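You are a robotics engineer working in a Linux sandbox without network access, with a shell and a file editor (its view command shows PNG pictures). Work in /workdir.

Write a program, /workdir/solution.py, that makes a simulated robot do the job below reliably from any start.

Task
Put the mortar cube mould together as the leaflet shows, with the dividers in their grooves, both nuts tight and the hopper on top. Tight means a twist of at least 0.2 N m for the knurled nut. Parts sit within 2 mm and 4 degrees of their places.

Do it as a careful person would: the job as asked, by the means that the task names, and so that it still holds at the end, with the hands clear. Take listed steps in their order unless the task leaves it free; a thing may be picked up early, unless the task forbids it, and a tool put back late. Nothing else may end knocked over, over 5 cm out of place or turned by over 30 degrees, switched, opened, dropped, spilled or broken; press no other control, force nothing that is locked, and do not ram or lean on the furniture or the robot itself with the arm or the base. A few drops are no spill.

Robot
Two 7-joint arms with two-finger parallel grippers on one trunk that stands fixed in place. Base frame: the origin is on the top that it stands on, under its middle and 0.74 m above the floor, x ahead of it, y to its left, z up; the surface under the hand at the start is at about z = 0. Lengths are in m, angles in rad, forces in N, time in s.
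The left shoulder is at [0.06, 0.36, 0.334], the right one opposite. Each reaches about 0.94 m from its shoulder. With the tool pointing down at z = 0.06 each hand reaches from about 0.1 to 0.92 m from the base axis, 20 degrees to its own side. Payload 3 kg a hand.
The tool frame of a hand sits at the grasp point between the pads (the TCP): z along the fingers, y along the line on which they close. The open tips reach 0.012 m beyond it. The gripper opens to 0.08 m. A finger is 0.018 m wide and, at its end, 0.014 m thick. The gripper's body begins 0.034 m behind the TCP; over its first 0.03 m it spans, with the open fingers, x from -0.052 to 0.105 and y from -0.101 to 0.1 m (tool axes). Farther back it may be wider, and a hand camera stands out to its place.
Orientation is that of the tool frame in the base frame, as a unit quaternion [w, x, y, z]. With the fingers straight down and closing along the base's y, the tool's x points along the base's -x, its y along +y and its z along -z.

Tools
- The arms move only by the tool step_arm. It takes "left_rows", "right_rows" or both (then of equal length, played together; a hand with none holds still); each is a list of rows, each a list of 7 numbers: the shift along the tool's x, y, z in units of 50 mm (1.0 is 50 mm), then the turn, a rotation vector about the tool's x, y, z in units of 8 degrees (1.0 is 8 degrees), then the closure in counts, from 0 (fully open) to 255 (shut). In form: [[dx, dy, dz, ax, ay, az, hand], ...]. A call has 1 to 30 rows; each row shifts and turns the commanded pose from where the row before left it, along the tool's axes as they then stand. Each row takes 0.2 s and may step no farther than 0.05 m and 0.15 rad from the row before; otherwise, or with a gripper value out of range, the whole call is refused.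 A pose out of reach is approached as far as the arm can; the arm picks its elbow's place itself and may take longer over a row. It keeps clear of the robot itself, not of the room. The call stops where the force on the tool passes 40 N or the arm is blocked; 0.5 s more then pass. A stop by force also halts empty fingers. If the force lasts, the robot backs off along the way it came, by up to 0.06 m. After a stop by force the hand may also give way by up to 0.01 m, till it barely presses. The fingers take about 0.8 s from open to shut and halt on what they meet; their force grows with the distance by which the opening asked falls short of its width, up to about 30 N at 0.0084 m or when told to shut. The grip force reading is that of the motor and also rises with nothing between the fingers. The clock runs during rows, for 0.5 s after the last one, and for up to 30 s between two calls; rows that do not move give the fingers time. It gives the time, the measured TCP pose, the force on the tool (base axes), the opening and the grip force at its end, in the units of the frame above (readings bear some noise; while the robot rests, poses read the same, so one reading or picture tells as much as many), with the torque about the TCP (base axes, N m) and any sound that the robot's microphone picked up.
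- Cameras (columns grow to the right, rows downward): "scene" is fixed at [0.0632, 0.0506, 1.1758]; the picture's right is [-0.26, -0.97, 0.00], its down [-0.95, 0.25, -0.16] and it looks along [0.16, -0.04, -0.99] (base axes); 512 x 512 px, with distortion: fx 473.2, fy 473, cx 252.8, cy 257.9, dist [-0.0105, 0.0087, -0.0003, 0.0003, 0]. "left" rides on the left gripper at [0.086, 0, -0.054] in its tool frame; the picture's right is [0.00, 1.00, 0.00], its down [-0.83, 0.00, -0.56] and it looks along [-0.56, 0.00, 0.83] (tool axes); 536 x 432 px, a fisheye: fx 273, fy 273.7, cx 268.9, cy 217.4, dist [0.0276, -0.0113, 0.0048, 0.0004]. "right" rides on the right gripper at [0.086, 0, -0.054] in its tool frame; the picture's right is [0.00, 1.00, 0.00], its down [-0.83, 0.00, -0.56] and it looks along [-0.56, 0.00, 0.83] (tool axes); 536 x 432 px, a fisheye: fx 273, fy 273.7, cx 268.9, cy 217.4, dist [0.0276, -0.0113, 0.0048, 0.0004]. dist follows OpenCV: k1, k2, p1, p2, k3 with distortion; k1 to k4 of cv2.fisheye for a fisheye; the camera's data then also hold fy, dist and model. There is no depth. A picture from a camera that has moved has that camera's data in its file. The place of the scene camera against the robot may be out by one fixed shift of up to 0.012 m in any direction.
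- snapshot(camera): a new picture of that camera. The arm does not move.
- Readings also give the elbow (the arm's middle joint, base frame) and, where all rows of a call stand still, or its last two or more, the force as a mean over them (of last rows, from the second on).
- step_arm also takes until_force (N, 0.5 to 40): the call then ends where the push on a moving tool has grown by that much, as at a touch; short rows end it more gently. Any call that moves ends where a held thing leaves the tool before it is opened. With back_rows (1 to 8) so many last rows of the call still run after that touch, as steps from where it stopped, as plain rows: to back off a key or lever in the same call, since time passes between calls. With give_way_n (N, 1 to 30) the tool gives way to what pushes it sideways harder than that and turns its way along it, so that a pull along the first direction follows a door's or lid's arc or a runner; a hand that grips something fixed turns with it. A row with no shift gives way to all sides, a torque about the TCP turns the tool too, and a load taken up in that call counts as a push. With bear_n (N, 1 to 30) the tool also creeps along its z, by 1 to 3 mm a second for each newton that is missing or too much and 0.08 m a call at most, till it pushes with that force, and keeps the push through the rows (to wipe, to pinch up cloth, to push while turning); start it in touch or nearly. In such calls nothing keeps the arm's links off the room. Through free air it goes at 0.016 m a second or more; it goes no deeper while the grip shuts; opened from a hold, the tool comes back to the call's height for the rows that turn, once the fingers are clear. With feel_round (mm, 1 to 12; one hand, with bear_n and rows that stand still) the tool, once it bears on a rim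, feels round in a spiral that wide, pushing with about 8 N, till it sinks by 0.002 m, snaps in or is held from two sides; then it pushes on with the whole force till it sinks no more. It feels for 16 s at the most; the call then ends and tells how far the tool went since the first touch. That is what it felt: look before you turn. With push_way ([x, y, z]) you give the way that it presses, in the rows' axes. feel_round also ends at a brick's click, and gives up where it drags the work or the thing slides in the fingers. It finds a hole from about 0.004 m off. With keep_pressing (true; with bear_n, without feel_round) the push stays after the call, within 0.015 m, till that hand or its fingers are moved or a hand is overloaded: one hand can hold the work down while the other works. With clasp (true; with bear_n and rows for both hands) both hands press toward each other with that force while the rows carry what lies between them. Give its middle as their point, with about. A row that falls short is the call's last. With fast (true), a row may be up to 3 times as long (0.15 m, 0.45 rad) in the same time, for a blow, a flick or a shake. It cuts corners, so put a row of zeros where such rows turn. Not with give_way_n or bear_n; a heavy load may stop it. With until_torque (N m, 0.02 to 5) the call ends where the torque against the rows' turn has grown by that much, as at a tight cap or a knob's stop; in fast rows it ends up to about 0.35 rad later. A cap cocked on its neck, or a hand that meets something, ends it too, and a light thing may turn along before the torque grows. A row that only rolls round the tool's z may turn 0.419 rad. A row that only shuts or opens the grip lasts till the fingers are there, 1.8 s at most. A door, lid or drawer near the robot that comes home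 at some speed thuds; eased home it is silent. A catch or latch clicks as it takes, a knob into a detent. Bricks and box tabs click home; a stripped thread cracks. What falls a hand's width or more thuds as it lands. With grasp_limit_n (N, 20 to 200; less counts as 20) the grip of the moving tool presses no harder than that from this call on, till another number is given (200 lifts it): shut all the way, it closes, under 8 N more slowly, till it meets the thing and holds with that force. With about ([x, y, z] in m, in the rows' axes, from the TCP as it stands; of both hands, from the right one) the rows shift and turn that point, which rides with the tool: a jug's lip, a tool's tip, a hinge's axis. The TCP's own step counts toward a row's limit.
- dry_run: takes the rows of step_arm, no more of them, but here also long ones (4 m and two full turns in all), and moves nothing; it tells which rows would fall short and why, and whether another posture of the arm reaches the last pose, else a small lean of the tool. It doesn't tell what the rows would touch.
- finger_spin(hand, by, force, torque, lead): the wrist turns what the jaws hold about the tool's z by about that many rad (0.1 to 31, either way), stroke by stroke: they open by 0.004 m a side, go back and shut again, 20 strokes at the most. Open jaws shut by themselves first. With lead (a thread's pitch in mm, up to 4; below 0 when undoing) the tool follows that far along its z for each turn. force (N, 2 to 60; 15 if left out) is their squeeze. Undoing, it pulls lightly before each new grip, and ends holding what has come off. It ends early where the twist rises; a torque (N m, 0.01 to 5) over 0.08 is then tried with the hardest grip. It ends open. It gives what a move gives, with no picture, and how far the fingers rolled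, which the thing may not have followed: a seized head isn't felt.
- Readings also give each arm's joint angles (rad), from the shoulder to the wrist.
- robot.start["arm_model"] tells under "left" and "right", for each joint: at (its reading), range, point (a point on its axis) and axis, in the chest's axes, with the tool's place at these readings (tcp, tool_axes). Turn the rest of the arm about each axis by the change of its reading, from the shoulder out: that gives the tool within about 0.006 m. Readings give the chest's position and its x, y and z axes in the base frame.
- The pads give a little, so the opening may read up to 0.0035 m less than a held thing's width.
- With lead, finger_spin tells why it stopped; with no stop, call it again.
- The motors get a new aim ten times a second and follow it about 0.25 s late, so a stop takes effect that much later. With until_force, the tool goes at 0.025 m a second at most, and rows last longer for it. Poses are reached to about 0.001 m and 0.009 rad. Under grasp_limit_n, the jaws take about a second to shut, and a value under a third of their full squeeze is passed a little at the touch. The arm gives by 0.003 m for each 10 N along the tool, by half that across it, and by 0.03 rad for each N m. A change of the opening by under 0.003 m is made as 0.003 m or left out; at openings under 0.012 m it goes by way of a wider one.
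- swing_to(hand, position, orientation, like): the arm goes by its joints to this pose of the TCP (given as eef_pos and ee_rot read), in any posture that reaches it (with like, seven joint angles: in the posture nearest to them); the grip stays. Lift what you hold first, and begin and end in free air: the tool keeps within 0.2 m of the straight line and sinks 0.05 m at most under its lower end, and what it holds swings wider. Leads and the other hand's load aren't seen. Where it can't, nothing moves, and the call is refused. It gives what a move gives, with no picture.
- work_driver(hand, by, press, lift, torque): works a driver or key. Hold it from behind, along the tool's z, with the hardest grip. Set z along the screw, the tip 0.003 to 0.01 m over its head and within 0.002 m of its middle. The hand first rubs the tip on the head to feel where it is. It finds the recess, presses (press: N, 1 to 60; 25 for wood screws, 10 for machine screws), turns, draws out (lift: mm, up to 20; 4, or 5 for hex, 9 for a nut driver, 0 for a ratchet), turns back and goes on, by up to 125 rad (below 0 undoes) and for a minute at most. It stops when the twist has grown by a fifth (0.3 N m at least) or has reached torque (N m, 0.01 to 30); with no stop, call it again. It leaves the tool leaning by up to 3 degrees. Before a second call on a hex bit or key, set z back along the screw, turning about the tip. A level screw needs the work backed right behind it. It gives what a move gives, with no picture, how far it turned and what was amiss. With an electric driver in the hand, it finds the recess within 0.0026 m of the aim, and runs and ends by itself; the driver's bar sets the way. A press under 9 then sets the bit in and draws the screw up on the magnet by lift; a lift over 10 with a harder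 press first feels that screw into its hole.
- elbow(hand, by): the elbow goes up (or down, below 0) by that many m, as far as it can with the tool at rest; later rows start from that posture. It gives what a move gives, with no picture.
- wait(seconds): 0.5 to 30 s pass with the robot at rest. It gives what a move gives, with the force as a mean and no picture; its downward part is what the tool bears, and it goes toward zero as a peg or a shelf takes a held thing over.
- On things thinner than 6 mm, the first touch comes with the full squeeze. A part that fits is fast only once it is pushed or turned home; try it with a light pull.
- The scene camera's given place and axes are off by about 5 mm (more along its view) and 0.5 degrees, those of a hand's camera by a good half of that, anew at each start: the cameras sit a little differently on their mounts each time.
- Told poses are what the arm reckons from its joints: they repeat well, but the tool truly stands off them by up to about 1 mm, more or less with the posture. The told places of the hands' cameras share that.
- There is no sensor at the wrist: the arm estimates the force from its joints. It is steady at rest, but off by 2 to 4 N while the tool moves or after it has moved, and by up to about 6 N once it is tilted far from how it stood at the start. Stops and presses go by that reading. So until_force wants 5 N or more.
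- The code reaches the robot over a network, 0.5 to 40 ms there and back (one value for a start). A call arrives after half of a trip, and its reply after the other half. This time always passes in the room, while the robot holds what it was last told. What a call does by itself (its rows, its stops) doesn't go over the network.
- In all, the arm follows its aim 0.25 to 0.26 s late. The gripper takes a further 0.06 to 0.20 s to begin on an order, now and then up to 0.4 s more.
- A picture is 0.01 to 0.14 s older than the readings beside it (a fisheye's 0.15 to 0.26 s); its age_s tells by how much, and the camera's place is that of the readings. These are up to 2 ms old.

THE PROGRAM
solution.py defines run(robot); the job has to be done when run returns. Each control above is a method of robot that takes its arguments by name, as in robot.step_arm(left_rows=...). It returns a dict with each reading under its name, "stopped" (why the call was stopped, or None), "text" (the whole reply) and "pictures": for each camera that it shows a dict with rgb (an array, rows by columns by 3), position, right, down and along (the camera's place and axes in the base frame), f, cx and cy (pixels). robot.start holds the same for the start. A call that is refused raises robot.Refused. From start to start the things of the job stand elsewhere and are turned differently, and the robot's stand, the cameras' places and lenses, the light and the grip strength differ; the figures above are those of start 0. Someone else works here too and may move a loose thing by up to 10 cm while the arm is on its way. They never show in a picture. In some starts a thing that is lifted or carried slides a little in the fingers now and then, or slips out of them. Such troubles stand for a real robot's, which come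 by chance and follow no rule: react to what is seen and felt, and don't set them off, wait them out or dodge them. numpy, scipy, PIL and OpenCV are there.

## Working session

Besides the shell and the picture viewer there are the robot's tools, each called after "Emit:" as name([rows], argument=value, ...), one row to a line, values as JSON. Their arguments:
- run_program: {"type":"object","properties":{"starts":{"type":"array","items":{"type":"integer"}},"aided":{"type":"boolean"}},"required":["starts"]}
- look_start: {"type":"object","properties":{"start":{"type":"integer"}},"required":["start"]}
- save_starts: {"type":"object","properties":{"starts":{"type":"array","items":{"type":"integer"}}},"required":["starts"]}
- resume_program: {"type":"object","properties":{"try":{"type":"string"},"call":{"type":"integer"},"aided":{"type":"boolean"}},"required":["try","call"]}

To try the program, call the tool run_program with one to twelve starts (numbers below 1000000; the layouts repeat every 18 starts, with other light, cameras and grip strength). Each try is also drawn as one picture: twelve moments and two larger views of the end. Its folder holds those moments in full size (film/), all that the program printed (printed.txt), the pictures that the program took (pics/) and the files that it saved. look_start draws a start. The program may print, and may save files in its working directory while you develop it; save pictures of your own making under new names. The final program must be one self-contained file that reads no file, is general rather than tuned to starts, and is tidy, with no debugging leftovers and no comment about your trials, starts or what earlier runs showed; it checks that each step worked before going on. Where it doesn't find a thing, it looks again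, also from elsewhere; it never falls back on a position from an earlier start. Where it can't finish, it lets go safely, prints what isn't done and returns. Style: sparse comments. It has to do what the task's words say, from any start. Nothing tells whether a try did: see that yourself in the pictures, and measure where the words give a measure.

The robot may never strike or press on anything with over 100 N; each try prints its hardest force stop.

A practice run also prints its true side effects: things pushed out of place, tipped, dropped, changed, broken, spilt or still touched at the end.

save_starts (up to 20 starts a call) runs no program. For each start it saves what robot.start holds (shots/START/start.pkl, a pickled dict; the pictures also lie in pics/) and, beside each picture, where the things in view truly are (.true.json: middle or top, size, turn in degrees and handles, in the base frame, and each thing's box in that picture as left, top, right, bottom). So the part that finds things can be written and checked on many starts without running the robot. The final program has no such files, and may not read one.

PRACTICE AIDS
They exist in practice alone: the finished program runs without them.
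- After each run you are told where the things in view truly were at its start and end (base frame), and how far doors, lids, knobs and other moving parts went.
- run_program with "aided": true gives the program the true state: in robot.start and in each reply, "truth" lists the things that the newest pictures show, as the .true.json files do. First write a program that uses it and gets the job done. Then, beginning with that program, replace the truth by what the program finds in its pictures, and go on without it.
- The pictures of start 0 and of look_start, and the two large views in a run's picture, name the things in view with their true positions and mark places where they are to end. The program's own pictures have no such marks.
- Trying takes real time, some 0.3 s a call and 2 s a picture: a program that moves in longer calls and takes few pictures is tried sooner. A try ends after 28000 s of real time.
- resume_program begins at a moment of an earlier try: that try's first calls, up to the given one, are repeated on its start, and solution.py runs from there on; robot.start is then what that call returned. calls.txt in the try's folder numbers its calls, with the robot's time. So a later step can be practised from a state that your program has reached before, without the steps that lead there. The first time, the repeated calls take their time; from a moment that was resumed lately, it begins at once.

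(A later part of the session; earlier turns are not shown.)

```bash
cd /workdir && cat src/d_arm.py src/e_robot.py
```

```text
# ---------------------------------------------------------------- arm kinematics and clearance

UPPER_ARM = np.array([0.0825, 0, 0.316])
FOREARM = np.array([-0.0825, 0, 0.384])
WRIST = np.array([-0.088, 0, 0.207])
# Balls round the links of the right arm, stretched upright: link, place from its joint, radius.
LINK_BALLS = np.array([
    (0, -0.005, 0, -0.28, 0.08), (0, -0.085, 0, -0.275, 0.075), (0, 0, 0, -0.22, 0.062),
    (1, 0, 0, -0.17, 0.058), (1, 0, 0, -0.12, 0.058), (1, 0, -0.03, -0.06, 0.058), (1, 0, -0.07, 0, 0.06),
    (2, 0, 0, 0, 0.06), (2, 0, 0.07, 0, 0.06), (2, 0, 0.03, 0.06, 0.058), (2, 0, 0, 0.12, 0.058),
    (3, 0, 0, 0.18, 0.058), (3, 0.01, 0.01, 0.24, 0.058), (3, 0.08, 0.055, 0.316, 0.057),
    (4, 0, -0.055, 0, 0.057), (4, 0, 0, 0, 0.057), (4, -0.07, -0.01, 0.07, 0.06),
    (5, 0, 0, -0.24, 0.058), (5, 0, 0.04, -0.18, 0.052), (5, 0, 0.08, -0.13, 0.04), (5, 0, 0.09, -0.07, 0.04),
    (5, 0, 0.07, 0, 0.057),
    (6, 0, 0, 0, 0.052), (6, -0.088, 0, -0.03, 0.05), (6, -0.088, 0, 0.02, 0.048), (6, -0.088, 0, 0.07, 0.048),
    (7, 0, -0.07, -0.06, 0.042), (7, 0, 0, -0.065, 0.052), (7, 0, 0.07, -0.06, 0.042), (7, 0.085, 0, -0.055, 0.03),
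    (7, 0, -0.06, -0.12, 0.03), (7, 0, -0.04, -0.01, 0.025), (7, 0, 0.04, -0.01, 0.025)])
LINK = LINK_BALLS[:, 0].astype(int)


def turns(axis, a):
    c, s = np.cos(a), np.sin(a)
    R = np.zeros(np.shape(a) + (3, 3))
    i, j = (axis + 1) % 3, (axis + 2) % 3
    R[..., axis, axis], R[..., i, i], R[..., j, j], R[..., j, i], R[..., i, j] = 1, c, c, s, -s
    return R


class Chain:
    """Kinematics of one arm; the left one is the mirror image of the right."""

    def __init__(self, model, chest):
        self.shoulder = np.array(model["point"][0]) + chest
        self.mirror = np.array([1, -1 if self.shoulder[1] > 0 else 1, 1])
        self.low, self.high = np.array(model["range"]).T

    def links(self, q):
        """Origins (n, 8, 3) and axes (n, 8, 3, 3) of the pedestal and the links; the last is the tool."""
        q = np.atleast_2d(q)
        R = [np.broadcast_to(np.eye(3), (len(q), 3, 3))]
        for k in range(7):
            R.append(R[-1] @ turns(1 if k % 2 else 2, q[:, k]))
        elbow = R[3] @ UPPER_ARM
        wrist = elbow + R[4] @ FOREARM
        origins = np.stack([0 * elbow] * 4 + [elbow, wrist, wrist, wrist + R[6] @ WRIST], 1)
        return origins * self.mirror + self.shoulder, np.stack(R, 1) * np.outer(self.mirror, self.mirror)

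    def tools(self, q):
        p, R = self.links(q)
        T = np.tile(np.eye(4), (len(p), 1, 1))
        T[:, :3, 3], T[:, :3, :3] = p[:, 7], R[:, 7]
        return T

    def balls(self, q):
        p, R = self.links(q)
        centres = p[:, LINK] + np.einsum("nkij,kj->nki", R[:, LINK], LINK_BALLS[:, 1:4] * self.mirror)
        return np.concatenate([centres, np.broadcast_to(LINK_BALLS[:, 4:], centres.shape[:2] + (1,))], 2)

    def slack(self, q):
        return np.minimum(q - self.low, self.high - q)

    def postures(self, T):
        """Postures that reach a tool pose, spread over the arm's freedom."""
        q7 = np.tile(np.arange(self.low[6], self.high[6], 0.03), 2)
        R6 = (T[:3, :3] * np.outer(self.mirror, self.mirror)) @ turns(2, -q7)
        wrist = (T[:3, 3] - self.shoulder) * self.mirror - R6 @ WRIST
        a, b = np.linalg.norm(UPPER_ARM), np.linalg.norm(FOREARM)
        with np.errstate(invalid="ignore"):
            q4 = (np.arccos(((wrist ** 2).sum(1) - a * a - b * b) / (2 * a * b))
                  + np.arcsin(UPPER_ARM[0] / a) - np.arcsin(FOREARM[0] / b))
            v4 = turns(1, -q4) @ UPPER_ARM + FOREARM
            v6 = np.einsum("nji,nj->ni", R6, wrist)
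            q5 = np.arcsin(-v6[:, 1] / v4[:, 0])
        q5[len(q5) // 2:] = wrap(np.pi - q5[len(q5) // 2:])
        q6 = wrap(np.arctan2(v4[:, 0] * np.cos(q5), v4[:, 2]) - np.arctan2(v6[:, 0], v6[:, 2]) - 1.3) + 1.3
        R3 = R6 @ turns(1, -q6) @ turns(2, -q5) @ turns(1, -q4)
        q1, q3 = np.arctan2(R3[:, 1, 2], R3[:, 0, 2]), np.arctan2(R3[:, 2, 1], -R3[:, 2, 0])
        q2 = np.arccos(np.clip(R3[:, 2, 2], -1, 1))
        q = np.r_[np.c_[q1, q2, q3, q4, q5, q6, q7], np.c_[wrap(q1 + np.pi), -q2, wrap(q3 + np.pi), q4, q5, q6, q7]]
        return q[(self.slack(q) > 0.02).all(1)]

    def follow(self, q, T, pull=None):
        """Takes postures to a nearby tool pose by the least motion; also tells which of them arrive."""
        q = np.array(q, float, ndmin=2)
        for step in range(14):
            p, R = self.links(q)
            axes = np.stack([R[:, k + 1, :, 1 if k % 2 else 2] * (1 if k % 2 else self.mirror[1]) for k in range(7)], 1)
            pivots = np.concatenate([p[:, 1:7], p[:, 7:]], 1)
            J = np.concatenate([np.cross(axes, p[:, 7:] - pivots), 0.3 * axes], 2).transpose(0, 2, 1)
            turn = Rotation.from_matrix(T[:3, :3] @ R[:, 7].transpose(0, 2, 1)).as_rotvec()
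            miss = np.c_[T[:3, 3] - p[:, 7], 0.3 * turn]
            size = np.linalg.norm(miss, axis=1)
            if size.max() < 2e-4 and (pull is None or step > 6):
                break
            miss *= np.minimum(1, 0.04 / (size + 1e-9))[:, None]
            drift = 0 * q if pull is None or step > 6 else np.clip(0.5 * (pull - q), -0.25, 0.25)
            miss -= np.einsum("nij,nj->ni", J, drift)
            gain = np.linalg.solve(J @ J.transpose(0, 2, 1) + 1e-5 * np.eye(6), miss[..., None])
            q = np.clip(q + drift + (J.transpose(0, 2, 1) @ gain)[..., 0], self.low, self.high)
        return q, size < 5e-4


class Obstacles:
    """Turned boxes, each with the room that has to be left round it."""

    def __init__(self):
        self.centres, self.axes = np.zeros((0, 3)), np.zeros((0, 3, 3))
        self.halves, self.margins = np.zeros((0, 3)), np.zeros(0)

    def add(self, boxes, T, margin):
        self.centres = np.r_[self.centres, apply(T, boxes.mean(1))]
        self.axes = np.r_[self.axes, np.tile(T[:3, :3], (len(boxes), 1, 1))]
        self.halves = np.r_[self.halves, (boxes[:, 1] - boxes[:, 0]) / 2]
        self.margins = np.r_[self.margins, np.full(len(boxes), margin)]

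    def to_balls(self, balls):
        """The gap left by each row of balls."""
        local = np.einsum("nkmi,mij->nkmj", balls[:, :, None, :3] - self.centres, self.axes, optimize=True)
        gap = np.linalg.norm(np.maximum(np.abs(local) - self.halves, 0), axis=3)
        return (gap - balls[:, :, 3:] - self.margins).min((1, 2), initial=1.0)

    def to_boxes(self, boxes, poses):
        """The gap left by the boxes at each of the poses, by separating axes."""
        R = poses[:, :3, :3]
        mid, half = boxes.mean(1), (boxes[:, 1] - boxes[:, 0]) / 2
        offset = self.centres - (np.einsum("nij,kj->nki", R, mid) + poses[:, None, :3, 3])[:, :, None]
        span = (np.einsum("nij,kj->nki", np.abs(R), half)[:, :, None]
                + np.einsum("mij,mj->mi", np.abs(self.axes), self.halves))
        n, k, m = np.nonzero((np.abs(offset) - span).max(3) < 0.05)
        t = np.einsum("pi,pij->pj", offset[n, k, m], R[n])
        B = np.einsum("pia,pij->paj", self.axes[m], R[n])
        A = np.broadcast_to(np.eye(3), B.shape)
        L = np.concatenate([A, B, np.cross(A[:, :, None], B[:, None]).reshape(-1, 9, 3)], 1)
        size = np.linalg.norm(L, axis=2)
        gap = (np.abs(np.einsum("pli,pi->pl", L, t)) - np.einsum("pli,pi->pl", np.abs(L), half[k])
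               - np.einsum("pla,pa->pl", np.abs(np.einsum("pli,pai->pla", L, B)), self.halves[m]))
        gap = np.where(size > 1e-3, gap / np.maximum(size, 1e-3), -1).max(1, initial=-1) - self.margins[m]
        least = np.full(len(poses), 0.04)
        np.minimum.at(least, n, gap)
        return least


def ball_gaps(a, b):
    return (np.linalg.norm(a[:, :, None, :3] - b[:, None, :, :3], axis=3) - a[:, :, None, 3] - b[:, None, :, 3]).min((1, 2))


def boxes_to_balls(boxes, poses, balls):
    local = np.einsum("nki,nij->nkj", balls[..., :3] - poses[:, None, :3, 3], poses[:, :3, :3])[:, :, None]
    gap = np.linalg.norm(np.maximum(np.maximum(boxes[:, 0] - local, local - boxes[:, 1]), 0), axis=3)
    return (gap - balls[..., 3:]).min((1, 2))


# ---------------------------------------------------------------- moving an arm

PARK = np.array([-0.6, -0.6, 0, 1.9, 0, 1.84, -0.6])
SELF_MARGIN = 0.012
OPEN = 0.08


class Trouble(Exception):
    """A step did not work out."""


class Room:
    """What one arm has to keep clear of."""

    def __init__(self, arm, things, floor=0.0, other_q=None):
        self.arm, self.floor = arm, floor
        other = arm.other
        self.other = other.chain.balls(other.q if other_q is None else other_q)
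        self.tall, self.all = Obstacles(), Obstacles()
        leaflet = next((t for t in things if t.kind == "leaflet"), None)
        used = np.array([t.xy for t in things if not t.hand] + [arm.pose[:2, 3]])
        borders = [(side * np.pi / 2, max(0.76, (side * used[:, 1]).max() + 0.2)) for side in (1, -1)]
        if leaflet:
            borders.append((yaw_of(leaflet.pose), leaflet.xy @ leaflet.pose[:2, 0] + 0.2))
        else:
            borders += [(a, max(0.68, (used @ (np.cos(a), np.sin(a))).max() + 0.15)) for a in (0.27, -0.27)]
        for group in (self.tall, self.all):
            group.add(MAST, np.eye(4), 0.008)
            for yaw, distance in borders:
                group.add(ROOM_WALL, flat(0, 0, 0, yaw) @ frame((distance, 0, 0)), 0.0)
            if leaflet:
                group.add(LEAFLET_SHEET, leaflet.pose @ pitched(-SHEET_LEAN), 0.007)
                group.add(LEAFLET_STAND, leaflet.pose, 0.007)
        for one in (arm, other):
            self.all.add(PEDESTAL, flat(*one.chain.shoulder[:2]), 0.005)
        for thing in things:
            if thing.kind != "leaflet" and not thing.hand:
                self.all.add(thing.shape.bounds(), thing.pose, 0.0015)

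    def hand_gap(self, tools, opening):
        boxes = np.concatenate([finger_boxes(opening), HAND])
        low = (tools[:, None, 2, 3] + np.minimum(tools[:, None, 2, :3] * boxes[:, 0], tools[:, None, 2, :3] * boxes[:, 1]).sum(2))
        return np.minimum(self.all.to_boxes(boxes, tools), low.min(1) - self.floor + 0.03 * (low.min(1) > self.floor))

    def load_gap(self, tools, load):
        kind, grip = load
        return self.all.to_boxes(SHAPES[kind].bounds(), tools @ grip)

    def arm_gap(self, q, load=None):
        chain = self.arm.chain
        balls, tools = chain.balls(q), chain.tools(q)
        trunk = np.concatenate([balls[:, LINK <= 3], np.repeat(self.other, len(balls), 0)], 1)
        gaps = [self.tall.to_balls(balls[:, LINK >= 3]),
                (balls[:, :, 2] - balls[:, :, 3])[:, (LINK >= 3) & (LINK <= 6)].min(1) - max(self.floor, 0.085),
                ball_gaps(balls[:, LINK >= 2], self.other) - 2 * SELF_MARGIN,
                ball_gaps(balls[:, np.flatnonzero(LINK == 5)[-2]:-7], balls[:, LINK <= 2]) - SELF_MARGIN,
                boxes_to_balls(HAND, tools, trunk) - SELF_MARGIN]
        if load:
            gaps.append(boxes_to_balls(SHAPES[load[0]].bounds(), tools @ load[1], trunk))
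        return np.min(gaps, 0)

    def passable(self, q0, q1, opening, load, margin=0.012):
        n = int(np.abs(q1 - q0).max() / 0.05) + 3
        s = np.linspace(0, 1, n)
        q = q0 + s[:, None] * (q1 - q0)
        tools = self.arm.chain.tools(q)
        gap = np.minimum(self.arm_gap(q, load), self.hand_gap(tools, opening))
        if load:
            gap = np.minimum(gap, self.load_gap(tools, load))
        way = np.r_[0, np.cumsum(np.linalg.norm(np.diff(tools[:, :3, 3], axis=0), axis=1) + 0.005)]
        need = np.minimum(margin, np.minimum(min(gap[0], 0) + 0.1 * way, min(gap[-1], 0) + 0.1 * way[::-1]) - 0.003)
        lowest = min(tools[0, 2, 3], tools[-1, 2, 3])
        return bool((gap >= need).all() and tools[:, 2, 3].min() > min(lowest - 0.015, 0.16)
                    and tools[:, 2, 2].max() < -0.45)

    def route(self, q0, q1, opening, load):
        """Postures to swing through, or None."""
        chain = self.arm.chain
        if self.passable(q0, q1, opening, load):
            return [q1]
        for height in (0.22, 0.30, 0.40):
            ends = []
            for q in (q0, q1):
                T = chain.tools(q)[0]
                for z in np.arange(T[2, 3], height, 0.03):
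                    higher, ok = chain.follow(q, frame((*T[:2, 3], z + 0.03), T[:3, :3]))
                    q = higher[0] if ok[0] and self.arm_gap(higher, load)[0] > 0 else q
                ends.append(q)
            a, b = ends
            middles = [[]]
            for q1_mid in ((a[0] + a[2] + b[0] + b[2]) / 2, a[0] + a[2], b[0] + b[2], 0.5):
                for reach in ((0, 0, 2.1, 0, 1.04), (0.2, 0, 2.2, (a[4] + b[4]) / 2, 0.3)):
                    middles.append([np.array([np.clip(q1_mid, -1.2, 1.2), *reach, (a[6] + b[6]) / 2])])
            for middle in middles:
                way = [q0, a, *middle, b, q1]
                if all(self.passable(u, v, opening, load) for u, v in zip(way, way[1:])):
                    return [v for u, v in zip(way, way[1:]) if np.abs(u - v).max() > 1e-6]
        return None

    def strain(self, q, load=None):
        """How awkward postures are; infinite where they are not allowed."""
        slack, gap = self.arm.chain.slack(q), self.arm_gap(q, load)
        cost = (8 * (np.maximum(0.3 - slack, 0) ** 2).sum(1) + 0.12 * q[:, 2] ** 2 + 0.25 * q[:, 4] ** 2
                + 3 * np.maximum(1.0 - q[:, 3], 0) ** 2 + 40 * np.maximum(0.03 - gap, 0))
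        return np.where((slack.min(1) > 0.03) & (gap > 0), cost, np.inf)

    def posture(self, path, load=None, near=None):
        """The best posture at the last of the tool poses from which straight moves pass all: (cost, posture)."""
        chain = self.arm.chain
        q = chain.postures(path[0])
        if not len(q):
            return np.inf, None
        cost = self.strain(q, load)
        order = np.argsort(cost)[:np.isfinite(cost).sum()]
        order = np.r_[order[:12:2], order[12::max(1, len(order) // 14)]]
        q, cost = q[order], cost[order]
        for A, B in zip(path, path[1:]):
            d, a = apart(A, B)
            n = int(max(d / 0.035, a / 0.15)) + 1
            for k in range(n):
                if len(q):
                    q, ok = chain.follow(q, between(A, B, (k + 1) / n))
                    cost = np.where(ok, np.maximum(cost, self.strain(q, load)), np.inf)
                    q, cost = q[np.isfinite(cost)], cost[np.isfinite(cost)]
        if not len(q):
            return np.inf, None
        total = cost + (0 if near is None else 0.1 * np.abs(q - near).max(1))
        return cost[np.argmin(total)], q[np.argmin(total)]


class Arm:
    """One arm with its gripper and camera."""

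    def __init__(self, robot, readings, hand):
        self.robot, self.readings, self.hand = robot, readings, hand
        self.chain = Chain(robot.start["arm_model"][hand], np.array(robot.start["chest position"]))
        self.other = None
        self.trim, self.bench = np.eye(4), np.full(3, 110.0)
        self.aim = self.pose
        self.closure = self.counts(self.opening)
        self.held = None

    @property
    def pose(self):
        w, x, y, z = self.readings[self.hand + "_ee_rot"]
        return frame(self.readings[self.hand + "_eef_pos"], Rotation.from_quat([x, y, z, w]).as_matrix())

    @property
    def q(self):
        return np.array(self.readings[self.hand + "_joint angles"])

    @property
    def opening(self):
        return self.readings[self.hand + "_gripper_width"]

    @property
    def force(self):
        return np.array(self.readings[self.hand + "_wrist_force"])

    @property
    def load(self):
        return self.held and (self.held.kind, self.held.pose)

    @staticmethod
    def counts(opening):
        return int(np.clip(round(255 * (1 - opening / OPEN)), 0, 255))

    def call(self, name, **arguments):
        try:
            reply = getattr(self.robot, name)(**arguments)
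        except self.robot.Refused as refusal:
            raise Trouble(f"the {self.hand} arm refused: {refusal}") from None
        if "t" in reply:
            self.readings.update(reply)
        return reply

    def rows(self, targets, step, turn=0.14):
        rows, now = [], self.aim
        for target in targets:
            d, a = apart(now, target)
            n, start = int(max(d / step, a / turn)) + 1, now
            for k in range(n):
                after = between(start, target, (k + 1) / n)
                shift = inv(now) @ after
                rows.append([*map(float, shift[:3, 3] / 0.05), *map(float, rotvec(shift) / (8 * DEG)), self.closure])
                now = after
        return rows

    def move(self, *targets, step=0.03, **options):
        """Goes straight through the tool poses; returns why it stopped, or None."""
        rows = self.rows(targets, step)
        for k in range(0, len(rows), 30):
            stopped = self.call("step_arm", **{self.hand + "_rows": rows[k:k + 30]}, **options)["stopped"]
            if stopped:
                self.aim = self.pose
                return stopped
        d, a = apart(self.pose, targets[-1])
        self.aim = targets[-1] if d < 0.005 and a < 0.04 else self.pose
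        return None

    def can_move(self, *targets):
        reply = self.call("dry_run", **{self.hand + "_rows": self.rows(targets, 0.03)[:30]})
        return "short" not in reply["text"]

    def grip(self, opening):
        if self.counts(opening) != self.closure:
            self.closure = self.counts(opening)
            self.call("step_arm", **{self.hand + "_rows": [[0, 0, 0, 0, 0, 0, self.closure]]})

    def swing(self, q):
        """Goes by the joints, in pieces that keep the tool close to the path that was checked."""
        start = self.q
        n = int(np.abs((q - start)[:6]).max() / 1.3) + 1
        for k in range(n):
            like = start + (q - start) * (k + 1) / n
            T = self.chain.tools(like)[0]
            x, y, z, w = Rotation.from_matrix(T[:3, :3]).as_quat()
            reply = self.call("swing_to", hand=self.hand, position=T[:3, 3].tolist(),
                              orientation=[float(v) for v in (w, x, y, z)], like=like.tolist())
            self.aim = self.pose if reply["stopped"] else T
            if reply["stopped"]:
                raise Trouble(f"the {self.hand} arm was stopped: {reply['stopped']}")

    def travel(self, q, room):
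        if np.abs(q - self.q).max() < 0.02:
            return
        way = room.route(self.q, q, self.opening, self.load)
        if way is None:
            raise Trouble(f"no free way for the {self.hand} arm")
        for posture in way:
            self.swing(posture)

    def look(self):
        self.call("wait", seconds=0.5)
        picture = self.call("snapshot", camera=self.hand)["pictures"][self.hand]
        balls = np.r_[self.chain.balls(self.q)[0, LINK <= 4], self.other.chain.balls(self.other.q)[0]]
        balls[:, 3] += 0.006
        return View(picture, self.trim, self.bench, self.pose, self.opening, balls)
```

```bash
cd /workdir && cat src/f_plan.py src/g_job.py; cat mk.sh exp/rec.py exp/rec2.py exp/dev.py exp/t_plan.py
```

```text
# ---------------------------------------------------------------- where and how to take hold

class Part:
    """How a kind of part is gripped and put in, in mm."""

    def __init__(self, width, tips, jaws, mouth, places, pitches, symmetric=True):
        self.width, self.jaws, self.mouth = width * MM, np.array(jaws) * MM, mouth * MM
        self.twins = (np.eye(4), HALF_TURN) if symmetric else (np.eye(4),)
        self.grasps = []
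        for (cost, x, y, yaw), pitch in itertools.product(places, pitches):
            a = pitch * DEG
            z = tips + 12 * np.cos(a) + 9 * abs(np.sin(a))
            self.grasps.append((cost + (pitch / 22) ** 2, flat(x * MM, y * MM, z * MM, yaw * DEG) @ DOWN @ pitched(a)))
        self.grasps.sort(key=lambda grasp: grasp[0])


BOTH_WAYS = [(0, 0, 0, 0), (0, 0, 0, 180)]
ALONG_WALL = BOTH_WAYS + [(1.5, x, 0, yaw) for x in (-45, 45) for yaw in (0, 180)]
# Width in the jaws, height of the finger tips, openings to try, height over its seat at which the part first touches.
PARTS = {
    "middle wall": Part(14, 22, (36, 24), STUD_TOP - PLATE, ALONG_WALL, (0, 10, 20, 32)),
    "side wall": Part(14, 20, (36, 24), DOWEL_TOP - PLATE, ALONG_WALL, (0, 10, 20, 32), symmetric=False),
    "divider": Part(7.7, 24, (20,), WALL_HEIGHT, BOTH_WAYS, (0, 10, -10, 20, -20, 32, 42)),
    "clamp bar": Part(20, 9.8, (42, 30), STUD_TOP - PLATE - WALL_HEIGHT, BOTH_WAYS, (0, 10, 20, 32)),
    "nut": Part(26.4, 2.5, (46, 36), 11, [(0, 0, 0, yaw) for yaw in range(0, 360, 45)], (0,), symmetric=False),
    "hopper": Part(3, 14, (24,), 7, [(0, 0, y, yaw) for y in (48.5, -48.5) for yaw in (0, 180)], (0, 10, 20, -10))}
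HOVER = 0.085


def seat(x, y, z, yaw=0):
    return flat(x * MM, y * MM, z * MM, yaw * DEG)


TOP = PLATE + WALL_HEIGHT
STEPS = [("middle wall", [seat(0, 0, PLATE)]),
         ("side wall", [seat(0, DOWEL_Y, PLATE, 180), seat(0, -DOWEL_Y, PLATE)]),
         ("divider", [seat(x, DOWEL_Y / 2, PLATE, 90) for x in GROOVES]),
         ("divider", [seat(x, -DOWEL_Y / 2, PLATE, 90) for x in GROOVES]),
         ("clamp bar", [seat(x, 0, TOP - 8, 90) for x in (STUD_X, -STUD_X)]),
         ("nut", [seat(x, 0, TOP + 10) for x in (STUD_X, -STUD_X)]),
         ("hopper", [seat(0, 0, TOP - 7)])]


class Reach:
    """A way for an arm to come straight down on a pose: its cost, the opening and the posture above."""

    def __init__(self, room, kind, pose, grasp, rise, spin=(0,)):
        self.cost, self.opening, self.q = np.inf, None, None
        tool = pose @ grasp
        if not 0.1 < np.linalg.norm(tool[:2, 3] - room.arm.chain.shoulder[:2]) < 0.93:
            return
        tools = np.array([raised(tool, h) @ flat(0, 0, 0, a) for h in np.linspace(0, rise, 5) for a in spin])
        own = Obstacles()
        own.add(SHAPES[kind].bounds(), pose, 0.001)
        for k, opening in enumerate(PARTS[kind].jaws):
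            gap = min(room.hand_gap(tools, opening).min(), own.to_boxes(HAND, tools).min() + 0.004)
            cost = 0.3 * k + 150 * max(0.006 - gap, 0)
            if gap > 0 and cost < self.cost:
                self.cost, self.opening = cost, opening
        if self.opening:
            path = [tool] + [tool @ flat(0, 0, 0, a) for a in spin if a] + [tool, raised(tool, rise)]
            strain, self.q = room.posture(path, (kind, inv(grasp)), room.arm.q)
            self.cost += strain
        self.tool, self.rise = tool, rise


# ---------------------------------------------------------------- the job

SURVEY = [(0.28, 0.60, 34), (0.42, 0.42, 10), (0.45, 0.10, 10), (0.26, 0.12, 34)]
IN_HAND = np.array([2 * MM, 0.6 * MM, 2 * MM, 0.3 * DEG, 2 * DEG, 0.3 * DEG])
IN_VIEW = np.array([2 * MM, 2 * MM, 1 * MM, 0.25 * DEG, 0.25 * DEG, 0.7 * DEG])
IN_PLAY = np.array([0.3 * MM, 0.3 * MM, 0, 0, 0, 0.15 * DEG])


class Plan:
    """Which arm takes which thing how, and to which seat."""

    def __init__(self, cost, arm, thing, grasp, pick, seat, put):
        self.cost, self.arm, self.thing, self.grasp = cost, arm, thing, grasp
        self.pick, self.seat, self.put = pick, seat, put


class Job:
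    def __init__(self, robot):
        readings = dict(robot.start)
        self.arms = [Arm(robot, readings, hand) for hand in HANDS]
        self.arms[0].other, self.arms[1].other = self.arms[::-1]
        self.things = []
        self.floor = 0.27

    def all(self, kind):
        return [t for t in self.things if t.kind == kind]

    @property
    def base(self):
        return self.all("base")[0]

    def room(self, arm, without=None, parked=True):
        return Room(arm, [t for t in self.things if t is not without], self.floor, PARK if parked else None)

    def park(self, arm):
        arm.travel(PARK, self.room(arm, parked=False))

    def go(self, arm, q):
        self.park(arm.other)
        arm.travel(q, self.room(arm, parked=False))

    def bring(self, arm, tool):
        """Takes the hand to a pose in free air, if it can get there."""
        room = self.room(arm)
        q = room.posture([tool], arm.load, arm.q)[1]
        if q is None or room.hand_gap(tool[None], arm.opening)[0] < 0.01:
            return False
        self.go(arm, q)
        return True

    # ------------------------------------------------------------ looking round

    def survey(self):
        for arm in self.arms:
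            arm.move(raised(arm.aim, max(0.0, 0.36 - arm.aim[2, 3])))
        views = {arm: [] for arm in self.arms}
        for arm in self.arms:
            side = np.sign(arm.chain.shoulder[1])
            for x, y, pitch in SURVEY:
                if self.bring(arm, flat(x, side * y, 0.34) @ DOWN @ pitched(pitch * DEG)):
                    views[arm].append(arm.look())
            arm.bench[:] = bench_colour(views[arm])
        self.count(sum(views.values(), []))
        self.floor = 0.0
        for arm in self.arms[::-1]:
            views[arm] += self.spin_views(arm)
        every = sum(views.values(), [])
        for arm in self.arms:
            rough_trim(views[arm], [t for t in self.things if t.kind not in ("leaflet", "rack", "hopper")],
                       self.all("leaflet")[0])
        self.things = []
        self.count(every)
        for arm in self.arms:
            copies = [Thing(t.kind, t.pose) for t in self.things]
            fit(views[arm], [(t, ON_BENCH) for t in copies if t.kind != "leaflet"], copies, TRIM, (2, 1.5, 1, 1))
        for thing in self.things:
            lay_on(steepest(every, thing, 3), thing, self.things, 2 * MM, 2 * DEG)
        self.sort_walls(every)
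        others = [t for t in self.things if t is not self.base]
        if label_contrast(every, self.base.pose @ HALF_TURN, others) > label_contrast(every, self.base.pose, others):
            self.base.pose = self.base.pose @ HALF_TURN

    def count(self, views):
        for kind, number in KIT.items():
            for thing in spot(kind, views, BENCH, self.things, number - len(self.all(kind))):
                self.things.append(thing)
                lay_on(steepest(views, thing, 3), thing, self.things, 0.02 if kind == "leaflet" else 3 * MM, 3 * DEG)

    def spin_views(self, arm):
        """Pictures from beside the base with only the last joint turned, which show how the camera is mounted."""
        base, room = self.base.pose, self.room(arm)
        out = base[:3, 1] * np.sign(base[:2, 1] @ (arm.chain.shoulder[:2] / 3 - base[:2, 3]))
        for centre in (base[:3, 3] + 0.13 * out, base[:3, 3] + 0.08 * out, base[:3, 3], (0.3, 0, 0)):
            q = room.posture([flat(*centre[:2], 0.19) @ DOWN], near=arm.q)[1]
            if q is None:
                continue
            postures = np.c_[np.tile(q[:6], (13, 1)), np.linspace(-2.25, 2.25, 13)]
            if min(room.arm_gap(postures).min(), room.hand_gap(arm.chain.tools(postures), OPEN).min()) > 0.01:
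                views = []
                for q in postures[::4] if arm.q[6] < 0 else postures[::-4]:
                    self.go(arm, q)
                    views.append(arm.look())
                return views
        return []

    def sort_walls(self, views):
        walls = self.all("middle wall")
        grooves = [tell_wall(steepest(views, wall, 3), wall) for wall in walls]
        middle = np.argmax([g.min() / max(g.max(), 1) for g in grooves])
        for k, wall in enumerate(walls):
            if k != middle:
                wall.kind, wall.shape = "side wall", SHAPES["side wall"]
                wall.pose = wall.pose if grooves[k][0] > grooves[k][1] else wall.pose @ HALF_TURN

    # ------------------------------------------------------------ planning

    def plan(self, kind, seats):
        part, best = PARTS[kind], None
        twins = [flat(0, 0, 0, k * np.pi / 4) for k in range(8)] if kind == "nut" else part.twins
        puts = {}
        for extra, grasp in part.grasps:
            for thing, arm in itertools.product([t for t in self.all(kind) if t.seat is None], self.arms):
                if best and extra > best.cost - 0.3:
                    return best
                room = self.room(arm, thing)
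                pick = Reach(room, kind, thing.pose, grasp, HOVER)
                if not np.isfinite(pick.cost) or best and extra + pick.cost > best.cost:
                    continue
                for (i, place), (j, twin) in itertools.product(enumerate(seats), enumerate(twins)):
                    key = arm, id(grasp), i, j
                    if key not in puts:
                        puts[key] = Reach(room, kind, self.base.pose @ place @ twin, grasp, part.mouth + 0.035)
                    cost = extra + pick.cost + puts[key].cost
                    if cost < (best.cost if best else np.inf):
                        best = Plan(cost, arm, thing, grasp, pick, place @ twin, puts[key])
        return best

    # ------------------------------------------------------------ taking

    def confirm(self, view, thing):
        lay_on([view], thing, self.things, 4 * MM, 3 * DEG)
        share, length = support([view], thing, self.things)
        return share > 0.4

    def take(self, plan):
        arm, thing, part = plan.arm, plan.thing, PARTS[plan.thing.kind]
        self.go(arm, plan.pick.q)
        arm.grip(plan.pick.opening)
        for height in (0.025, 0.0):
            if not self.confirm(arm.look(), thing):
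                raise Trouble(f"the {thing.kind} is not where it was")
            if arm.move(raised(thing.pose @ plan.grasp, height), until_force=9):
                raise Trouble(f"the hand met something on its way down to the {thing.kind}")
        self.confirm(arm.look(), thing)
        grip = inv(arm.pose) @ thing.pose
        arm.grip(0)
        if abs(arm.opening - part.width) > 3 * MM:
            raise Trouble(f"the fingers missed the {thing.kind}")
        nominal = inv(plan.grasp)
        thing.pose = nominal @ frame(apply(inv(nominal), grip[:3, 3]) * (1, 0, 1))
        thing.hand, arm.held = arm, thing
        self.feel(arm.look(), thing)
        arm.move(raised(arm.aim, HOVER))

    def feel(self, view, thing):
        """Finds how a held thing lies in the fingers."""
        fit([view], [(thing, IN_HAND)], self.things, widths=(3, 2, 1.5, 1))
        return support([view], thing, self.things)

    # ------------------------------------------------------------ putting in

    def mould(self):
        shape = Shape()
        for thing in self.things:
            if thing is self.base or thing.seat is not None:
                shape.join(thing.shape, inv(self.base.pose) @ thing.pose)
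        return Thing("mould", self.base.pose, shape)

    def move_mould(self, pose):
        shift = pose @ inv(self.base.pose)
        for thing in self.things:
            if thing is self.base or thing.seat is not None:
                thing.pose = shift @ thing.pose

    def sight(self, view, kind, place):
        """Where a view shows a seat to be."""
        mould = self.mould()
        loose = [t for t in self.things if t is not self.base and t.seat is None]
        fit([view], [(mould, IN_VIEW)], loose, widths=(4, 2.5, 1.5, 1))
        self.move_mould(levelled(mould.pose, 0))
        self.seen = support([view], mould, loose), mould.pose
        if kind != "divider":
            return mould.pose @ place
        shift = mould.pose @ inv(self.base.pose)
        copies = {t: Thing(t.kind, shift @ t.pose) for t in self.things if t is self.base or t.seat is not None}
        ends = []
        for wall, copy in copies.items():
            if "wall" in wall.kind and wall.seat[1, 3] * place[1, 3] >= 0:
                copy.pose = mould.pose @ wall.seat
                fit([view], [(copy, IN_PLAY)], loose + list(copies.values()), widths=(1.5, 1))
                end = (place[0, 3], place[1, 3] + np.sign(wall.seat[1, 3] - place[1, 3]) * 23 * MM, place[2, 3])
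                ends.append(apply(inv(place) @ inv(mould.pose) @ copy.pose @ inv(wall.seat), end))
        (x0, y0, _), (x1, y1, _) = ends
        return mould.pose @ place @ flat((x0 + x1) / 2, (y0 + y1) / 2, 0, np.arctan((y1 - y0) / (x1 - x0)))

    def line_up(self, arm, place):
        """The tool pose that would seat the held thing."""
        view = arm.look()
        self.feel(view, arm.held)
        return self.sight(view, arm.held.kind, place) @ inv(arm.held.pose)

    def put_in(self, plan):
        arm, thing, part = plan.arm, plan.thing, PARTS[plan.thing.kind]
        self.go(arm, plan.put.q)
        arm.move(raised(self.line_up(arm, plan.seat), part.mouth + 0.01), until_force=9)
        arm.move(raised(self.line_up(arm, plan.seat), part.mouth + 0.003), until_force=9)
        for attempt in range(6):
            home = self.line_up(arm, plan.seat)
            arm.move(raised(home, part.mouth - 0.004), step=0.002, until_force=7)
            if arm.pose[2, 3] - home[2, 3] < part.mouth - 0.002:
                arm.move(raised(home, -0.003), step=0.005, until_force=15)
            if arm.pose[2, 3] - home[2, 3] < 1.5 * MM:
                break
            self.line_up(arm, plan.seat)
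            arm.move(raised(home, part.mouth + 0.003))
        else:
            raise Trouble(f"the {thing.kind} does not go in")
        self.line_up(arm, plan.seat)
        arm.grip(plan.put.opening)
        thing.hand = arm.held = None
        thing.pose, thing.seat = self.base.pose @ plan.seat, plan.seat
        arm.move(raised(arm.aim, 0.07))
        self.sight(arm.look(), None, plan.seat)

    def assemble(self):
        for kind, seats in STEPS:
            seats = list(seats)
            while seats:
                plan = self.plan(kind, seats)
                if plan is None:
                    raise Trouble(f"no way to take the {kind}")
                self.take(plan)
                self.put_in(plan)
                seats = [s for s in seats if np.linalg.norm(s[:3, 3] - plan.seat[:3, 3]) > MM]


def run(robot):
    job = Job(robot)
    job.survey()
    job.assemble()
#!/bin/sh
cd /workdir; cat src/*.py exp/rec.py exp/rec2.py "$@" > solution.py; python -m pyflakes solution.py 2>/dev/null | head; python -m py_compile solution.py


# dev recorder: saves every snapshot with readings, logs every call
import pickle as _pk, time as _tm
np.set_printoptions(suppress=True, linewidth=200, precision=2)
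_call = Arm.call
_count = [0]
def _logged(self, name, **kw):
    try:
        r = _call(self, name, **kw)
    except Trouble as e:
        open('log.txt', 'a').write(f'REFUSED {name} {e}\n'); raise
    if name == 'snapshot':
        c = kw['camera']; p = dict(r['pictures'][c]); p['cam'] = c; p['truth'] = r.get('truth')
        p['read'] = {k: v for k, v in self.readings.items() if k not in ('pictures', 'truth', 'text', 'arm_model', 'scene', 'left', 'right')}
        _pk.dump(p, open(f's{_count[0]:03d}.pkl', 'wb')); line = f'snap s{_count[0]:03d} {c}'; _count[0] += 1
    elif 't' in r:
        h = self.hand
        opts = {k: v for k, v in kw.items() if not k.endswith('_rows') and k not in ('position', 'orientation', 'like', 'hand')}
        line = f"{r['t']:6.1f} {name} {h} n={len(kw.get(h + '_rows', []))} {opts} p={np.round(np.array(r[h + '_eef_pos']) * 1e3, 1)} F={r[h + '_wrist_force']} w={r[h + '_gripper_width']}"
        if 'like' in kw: line += f" J={np.round(r[h + '_joint angles'], 2)} dq={np.abs(np.array(kw['like']) - r[h + '_joint angles']).max():.2f}"
        extra = [l for l in r['text'].split('\n') if not l.startswith(('t:', 'left_', 'right_', 'chest', 'left joints', 'right joints'))]
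        if extra: line += ' | ' + ' / '.join(extra)
    else:
        line = f"{name} {r['text']}"
    open('log.txt', 'a').write(line + '\n')
    return r
Arm.call = _logged

def _log(*a): print(*a,file=open('log.txt','a'))
def _six(T): return f'{np.round(T[:3,3]*1e3,2)} {np.round(rotvec(T)/DEG,2)}'
def _wrap(cls,name,after):
    f=getattr(cls,name)
    def g(self,*a,**k):
        t0=_tm.process_time(); r=f(self,*a,**k); after(self,r,_tm.process_time()-t0,*a); return r
    setattr(cls,name,g)
_job=[None]; _grasp=[None]
def _state(job): return ({a.hand:(a.trim.copy(),a.bench.copy()) for a in job.arms},[(t.kind,t.pose,t.hand and t.hand.hand,t.seat) for t in job.things])
_init=Job.__init__
def _i(self,robot): _init(self,robot); _job[0]=self
Job.__init__=_i
_look=Arm.look
def _lk(self):
    _pk.dump(_state(_job[0]),open(f'w{_count[0]:03d}.pkl','wb')); return _look(self)
Arm.look=_lk
def _sv(job,r,dt):
    _pk.dump(_state(job),open('survey.pkl','wb'))
    for a in job.arms: _log('# trim',a.hand,_six(a.trim))
    _log('# things',len(job.things),f'cpu {dt:.0f}')
_wrap(Job,'survey',_sv)
def _pl(job,p,dt,kind,*a):
    if p: _grasp[0]=p.grasp
    _log('## plan',kind,p and (p.arm.hand,round(p.cost,1),p.thing.xy,'grasp',_six(p.grasp@inv(DOWN)),'seat',p.seat is not None and _six(p.seat)),f'cpu {dt:.0f}')
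_wrap(Job,'plan',_pl)
_wrap(Job,'confirm',lambda job,r,dt,v,t:_log('# confirm',t.kind,r,_six(t.pose),np.round(support([v],t,job.things),2)))
_wrap(Job,'feel',lambda job,r,dt,v,t:_log('# feel',t.kind,_six(_grasp[0]@t.pose),np.round(support([v],t,job.things),2)))
_wrap(Job,'sight',lambda job,r,dt,v,k,p:_log('# sight',np.round(job.seen[0],2),_six(job.seen[1]),'seat off',_six(inv(job.seen[1]@p)@r)))
_wrap(Job,'line_up',lambda job,r,dt,arm,p:_log('# part in seat frame',_six(inv(r@arm.held.pose)@arm.pose@arm.held.pose),f'cpu {dt:.1f}'))
import pickle,glob,sys,os,time
def _src(*fs):
    for f in fs: exec(compile(open('/workdir/'+f).read(),f,'exec'),globals())
_src(*[f[len('/workdir/'):] for f in sorted(glob.glob('/workdir/src/*.py'))])
np.set_printoptions(suppress=True,linewidth=200,precision=2)
def tool_of(rd,h):
    q=rd[h+'_ee_rot']; return frame(rd[h+'_eef_pos'],Rotation.from_quat([*q[1:],q[0]]).as_matrix())
class Fake:
    class Refused(Exception): pass
    def __init__(s,n=0): s.start=pickle.load(open(f'/workdir/shots/{n%18}/start.pkl','rb'))
def fake_arms(n=0,robot=None):
    robot=robot or Fake(n); rd=dict(robot.start); arms={h:Arm(robot,rd,h) for h in HANDS}
    arms['left'].other,arms['right'].other=arms['right'],arms['left']; return arms
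def load(f,arms):
    p=pickle.load(open(f,'rb')); h=p['cam']; a=arms[h]; a.readings.update(p['read'])
    a.robot.wait=lambda seconds:{}
    a.robot.snapshot=lambda camera:{'pictures':{h:p}}
    v=a.look(); v.name=os.path.basename(f); v.hand=h; v.truth=p.get('truth'); v.read=p['read']; return v
def overlay(v,things,sc=2,crop=None,others=None):
    im=v.rgb.astype(np.uint8)[...,::-1].copy(); im[v.free==0]//=2
    im=cv2.resize(im,None,fx=sc,fy=sc,interpolation=cv2.INTER_CUBIC)
    for t in things:
        e=Edges(v,t,others or things,2.5)
        if not len(e): continue
        at,hh=e.peaks(); ok=((np.abs(at)<1)&(hh>1.3*EDGE_FLOOR)).any(1)
        for uv,o in zip(e.uv,ok):
            cv2.circle(im,tuple(np.rint(((uv+.5)*sc-.5)*4).astype(int)),2 if sc<2 else 3,(0,255,0) if o else (255,0,255),-1,cv2.LINE_AA,2)
    if crop: im=im[int(crop[1]*sc):int(crop[3]*sc),int(crop[0]*sc):int(crop[2]*sc)]
    return im[::-1,::-1] if v.fisheye else im
def sheet(ims,cols,out='/workdir/tmp/m.png'):
    H=max(i.shape[0] for i in ims);W=max(i.shape[1] for i in ims)
    ims=[cv2.copyMakeBorder(np.ascontiguousarray(i),0,H-i.shape[0],0,W-i.shape[1],0) for i in ims]
    while len(ims)%cols: ims.append(np.zeros_like(ims[0]))
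    cv2.imwrite(out,np.vstack([np.hstack(ims[r:r+cols]) for r in range(0,len(ims),cols)]))
import json
KIND={'mould base':'base','mould middle wall':'middle wall','mould side wall':'side wall','mould divider':'divider','clamp bar':'clamp bar','filling hopper':'hopper','knurled nut':'nut'}
def things_from(lst):
    out={}
    for t in lst:
        k=KIND[t['name']]; yaw=t['yaw']+(90 if k in('divider','clamp bar') else 0)
        out[(k,tuple(t['centre']))]=Thing(k,flat(*t['centre'][:2],t['foot_top_z'][0],yaw*DEG))
    return list(out.values())
def truth_of(n):
    return things_from([t for c in ('scene','left','right') for t in json.load(open(f'/workdir/shots/{n%18}/pics/000_{c}.true.json'))['things']])
def rundir(n): return f'/workdir/runs/00{5 if n<6 else 6}_start{n}'
def views_of(n):
    arms=fake_arms(n); return [load(f,arms) for f in sorted(glob.glob(rundir(n)+'/s*.pkl'))]
exec(open('/workdir/exp/dev.py').read())
def scene(n):
    tr,ts=pickle.load(open(f'/workdir/tmp/scene{n}.pkl','rb')); T=truth_of(n); out=[]
    for k,p in ts:
        t=Thing(k,p)
        if 'wall' in k:
            u=min(T,key=lambda u:np.hypot(*(u.xy-t.xy))); t=Thing(u.kind,p)
        out.append(t)
    return out
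if __name__=='__main__':
  for n in map(int,sys.argv[1:]):
    arms=fake_arms(n); things=scene(n); base=[t for t in things if t.kind=='base'][0]; t0=time.time(); line=f'{n}:'
    for a in arms.values():
        a.readings[a.hand+'_joint angles']=list(PARK); a.readings[a.hand+'_eef_pos']=list(a.chain.tools(PARK)[0][:3,3])
    for kind,seats in STEPS:
        P=PARTS[kind]; line+=f' | {kind[:3]}'
        for s in seats:
            best=(np.inf,)
            for t in [t for t in things if t.kind==kind and t.seat is None]:
                rooms={h:Room(a,[u for u in things if u is not t]) for h,a in arms.items()}
                for gc,g in P.grasps:
                    for h in HANDS:
                        if gc>=best[0]-.2: continue
                        r=Reach(rooms[h],kind,t.pose,g,HOVER)
                        if gc+r.cost>=best[0]: continue
                        for tw in (P.twins if kind!='nut' else [flat(0,0,0,a) for a in np.arange(4)*np.pi/2]):
                            r2=Reach(rooms[h],kind,base.pose@s@tw,g,P.mouth+.04)
                            if gc+r.cost+r2.cost<best[0]: best=(gc+r.cost+r2.cost,t,h,g,tw,r,r2)
            if len(best)==1:
                t=[t for t in things if t.kind==kind and t.seat is None][0]; line+=f' NONE{t.xy}'; t.pose=base.pose@s; t.seat=s; continue
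            c,t,h,g,tw,r,r2=best; pit=round(np.arcsin(-g[2,0]*-1)/DEG)
            line+=f' {h[0].upper()}{c:.1f}'+(f'p{pit}' if pit else '')+('o' if abs(g[0,3])>.01 else '')+('f' if abs(r.q[4])>1.5 or abs(r2.q[4])>1.5 else '')
            t.pose=base.pose@s@tw; t.seat=s
    print(line,f'{time.time()-t0:.0f}s',flush=True)
```

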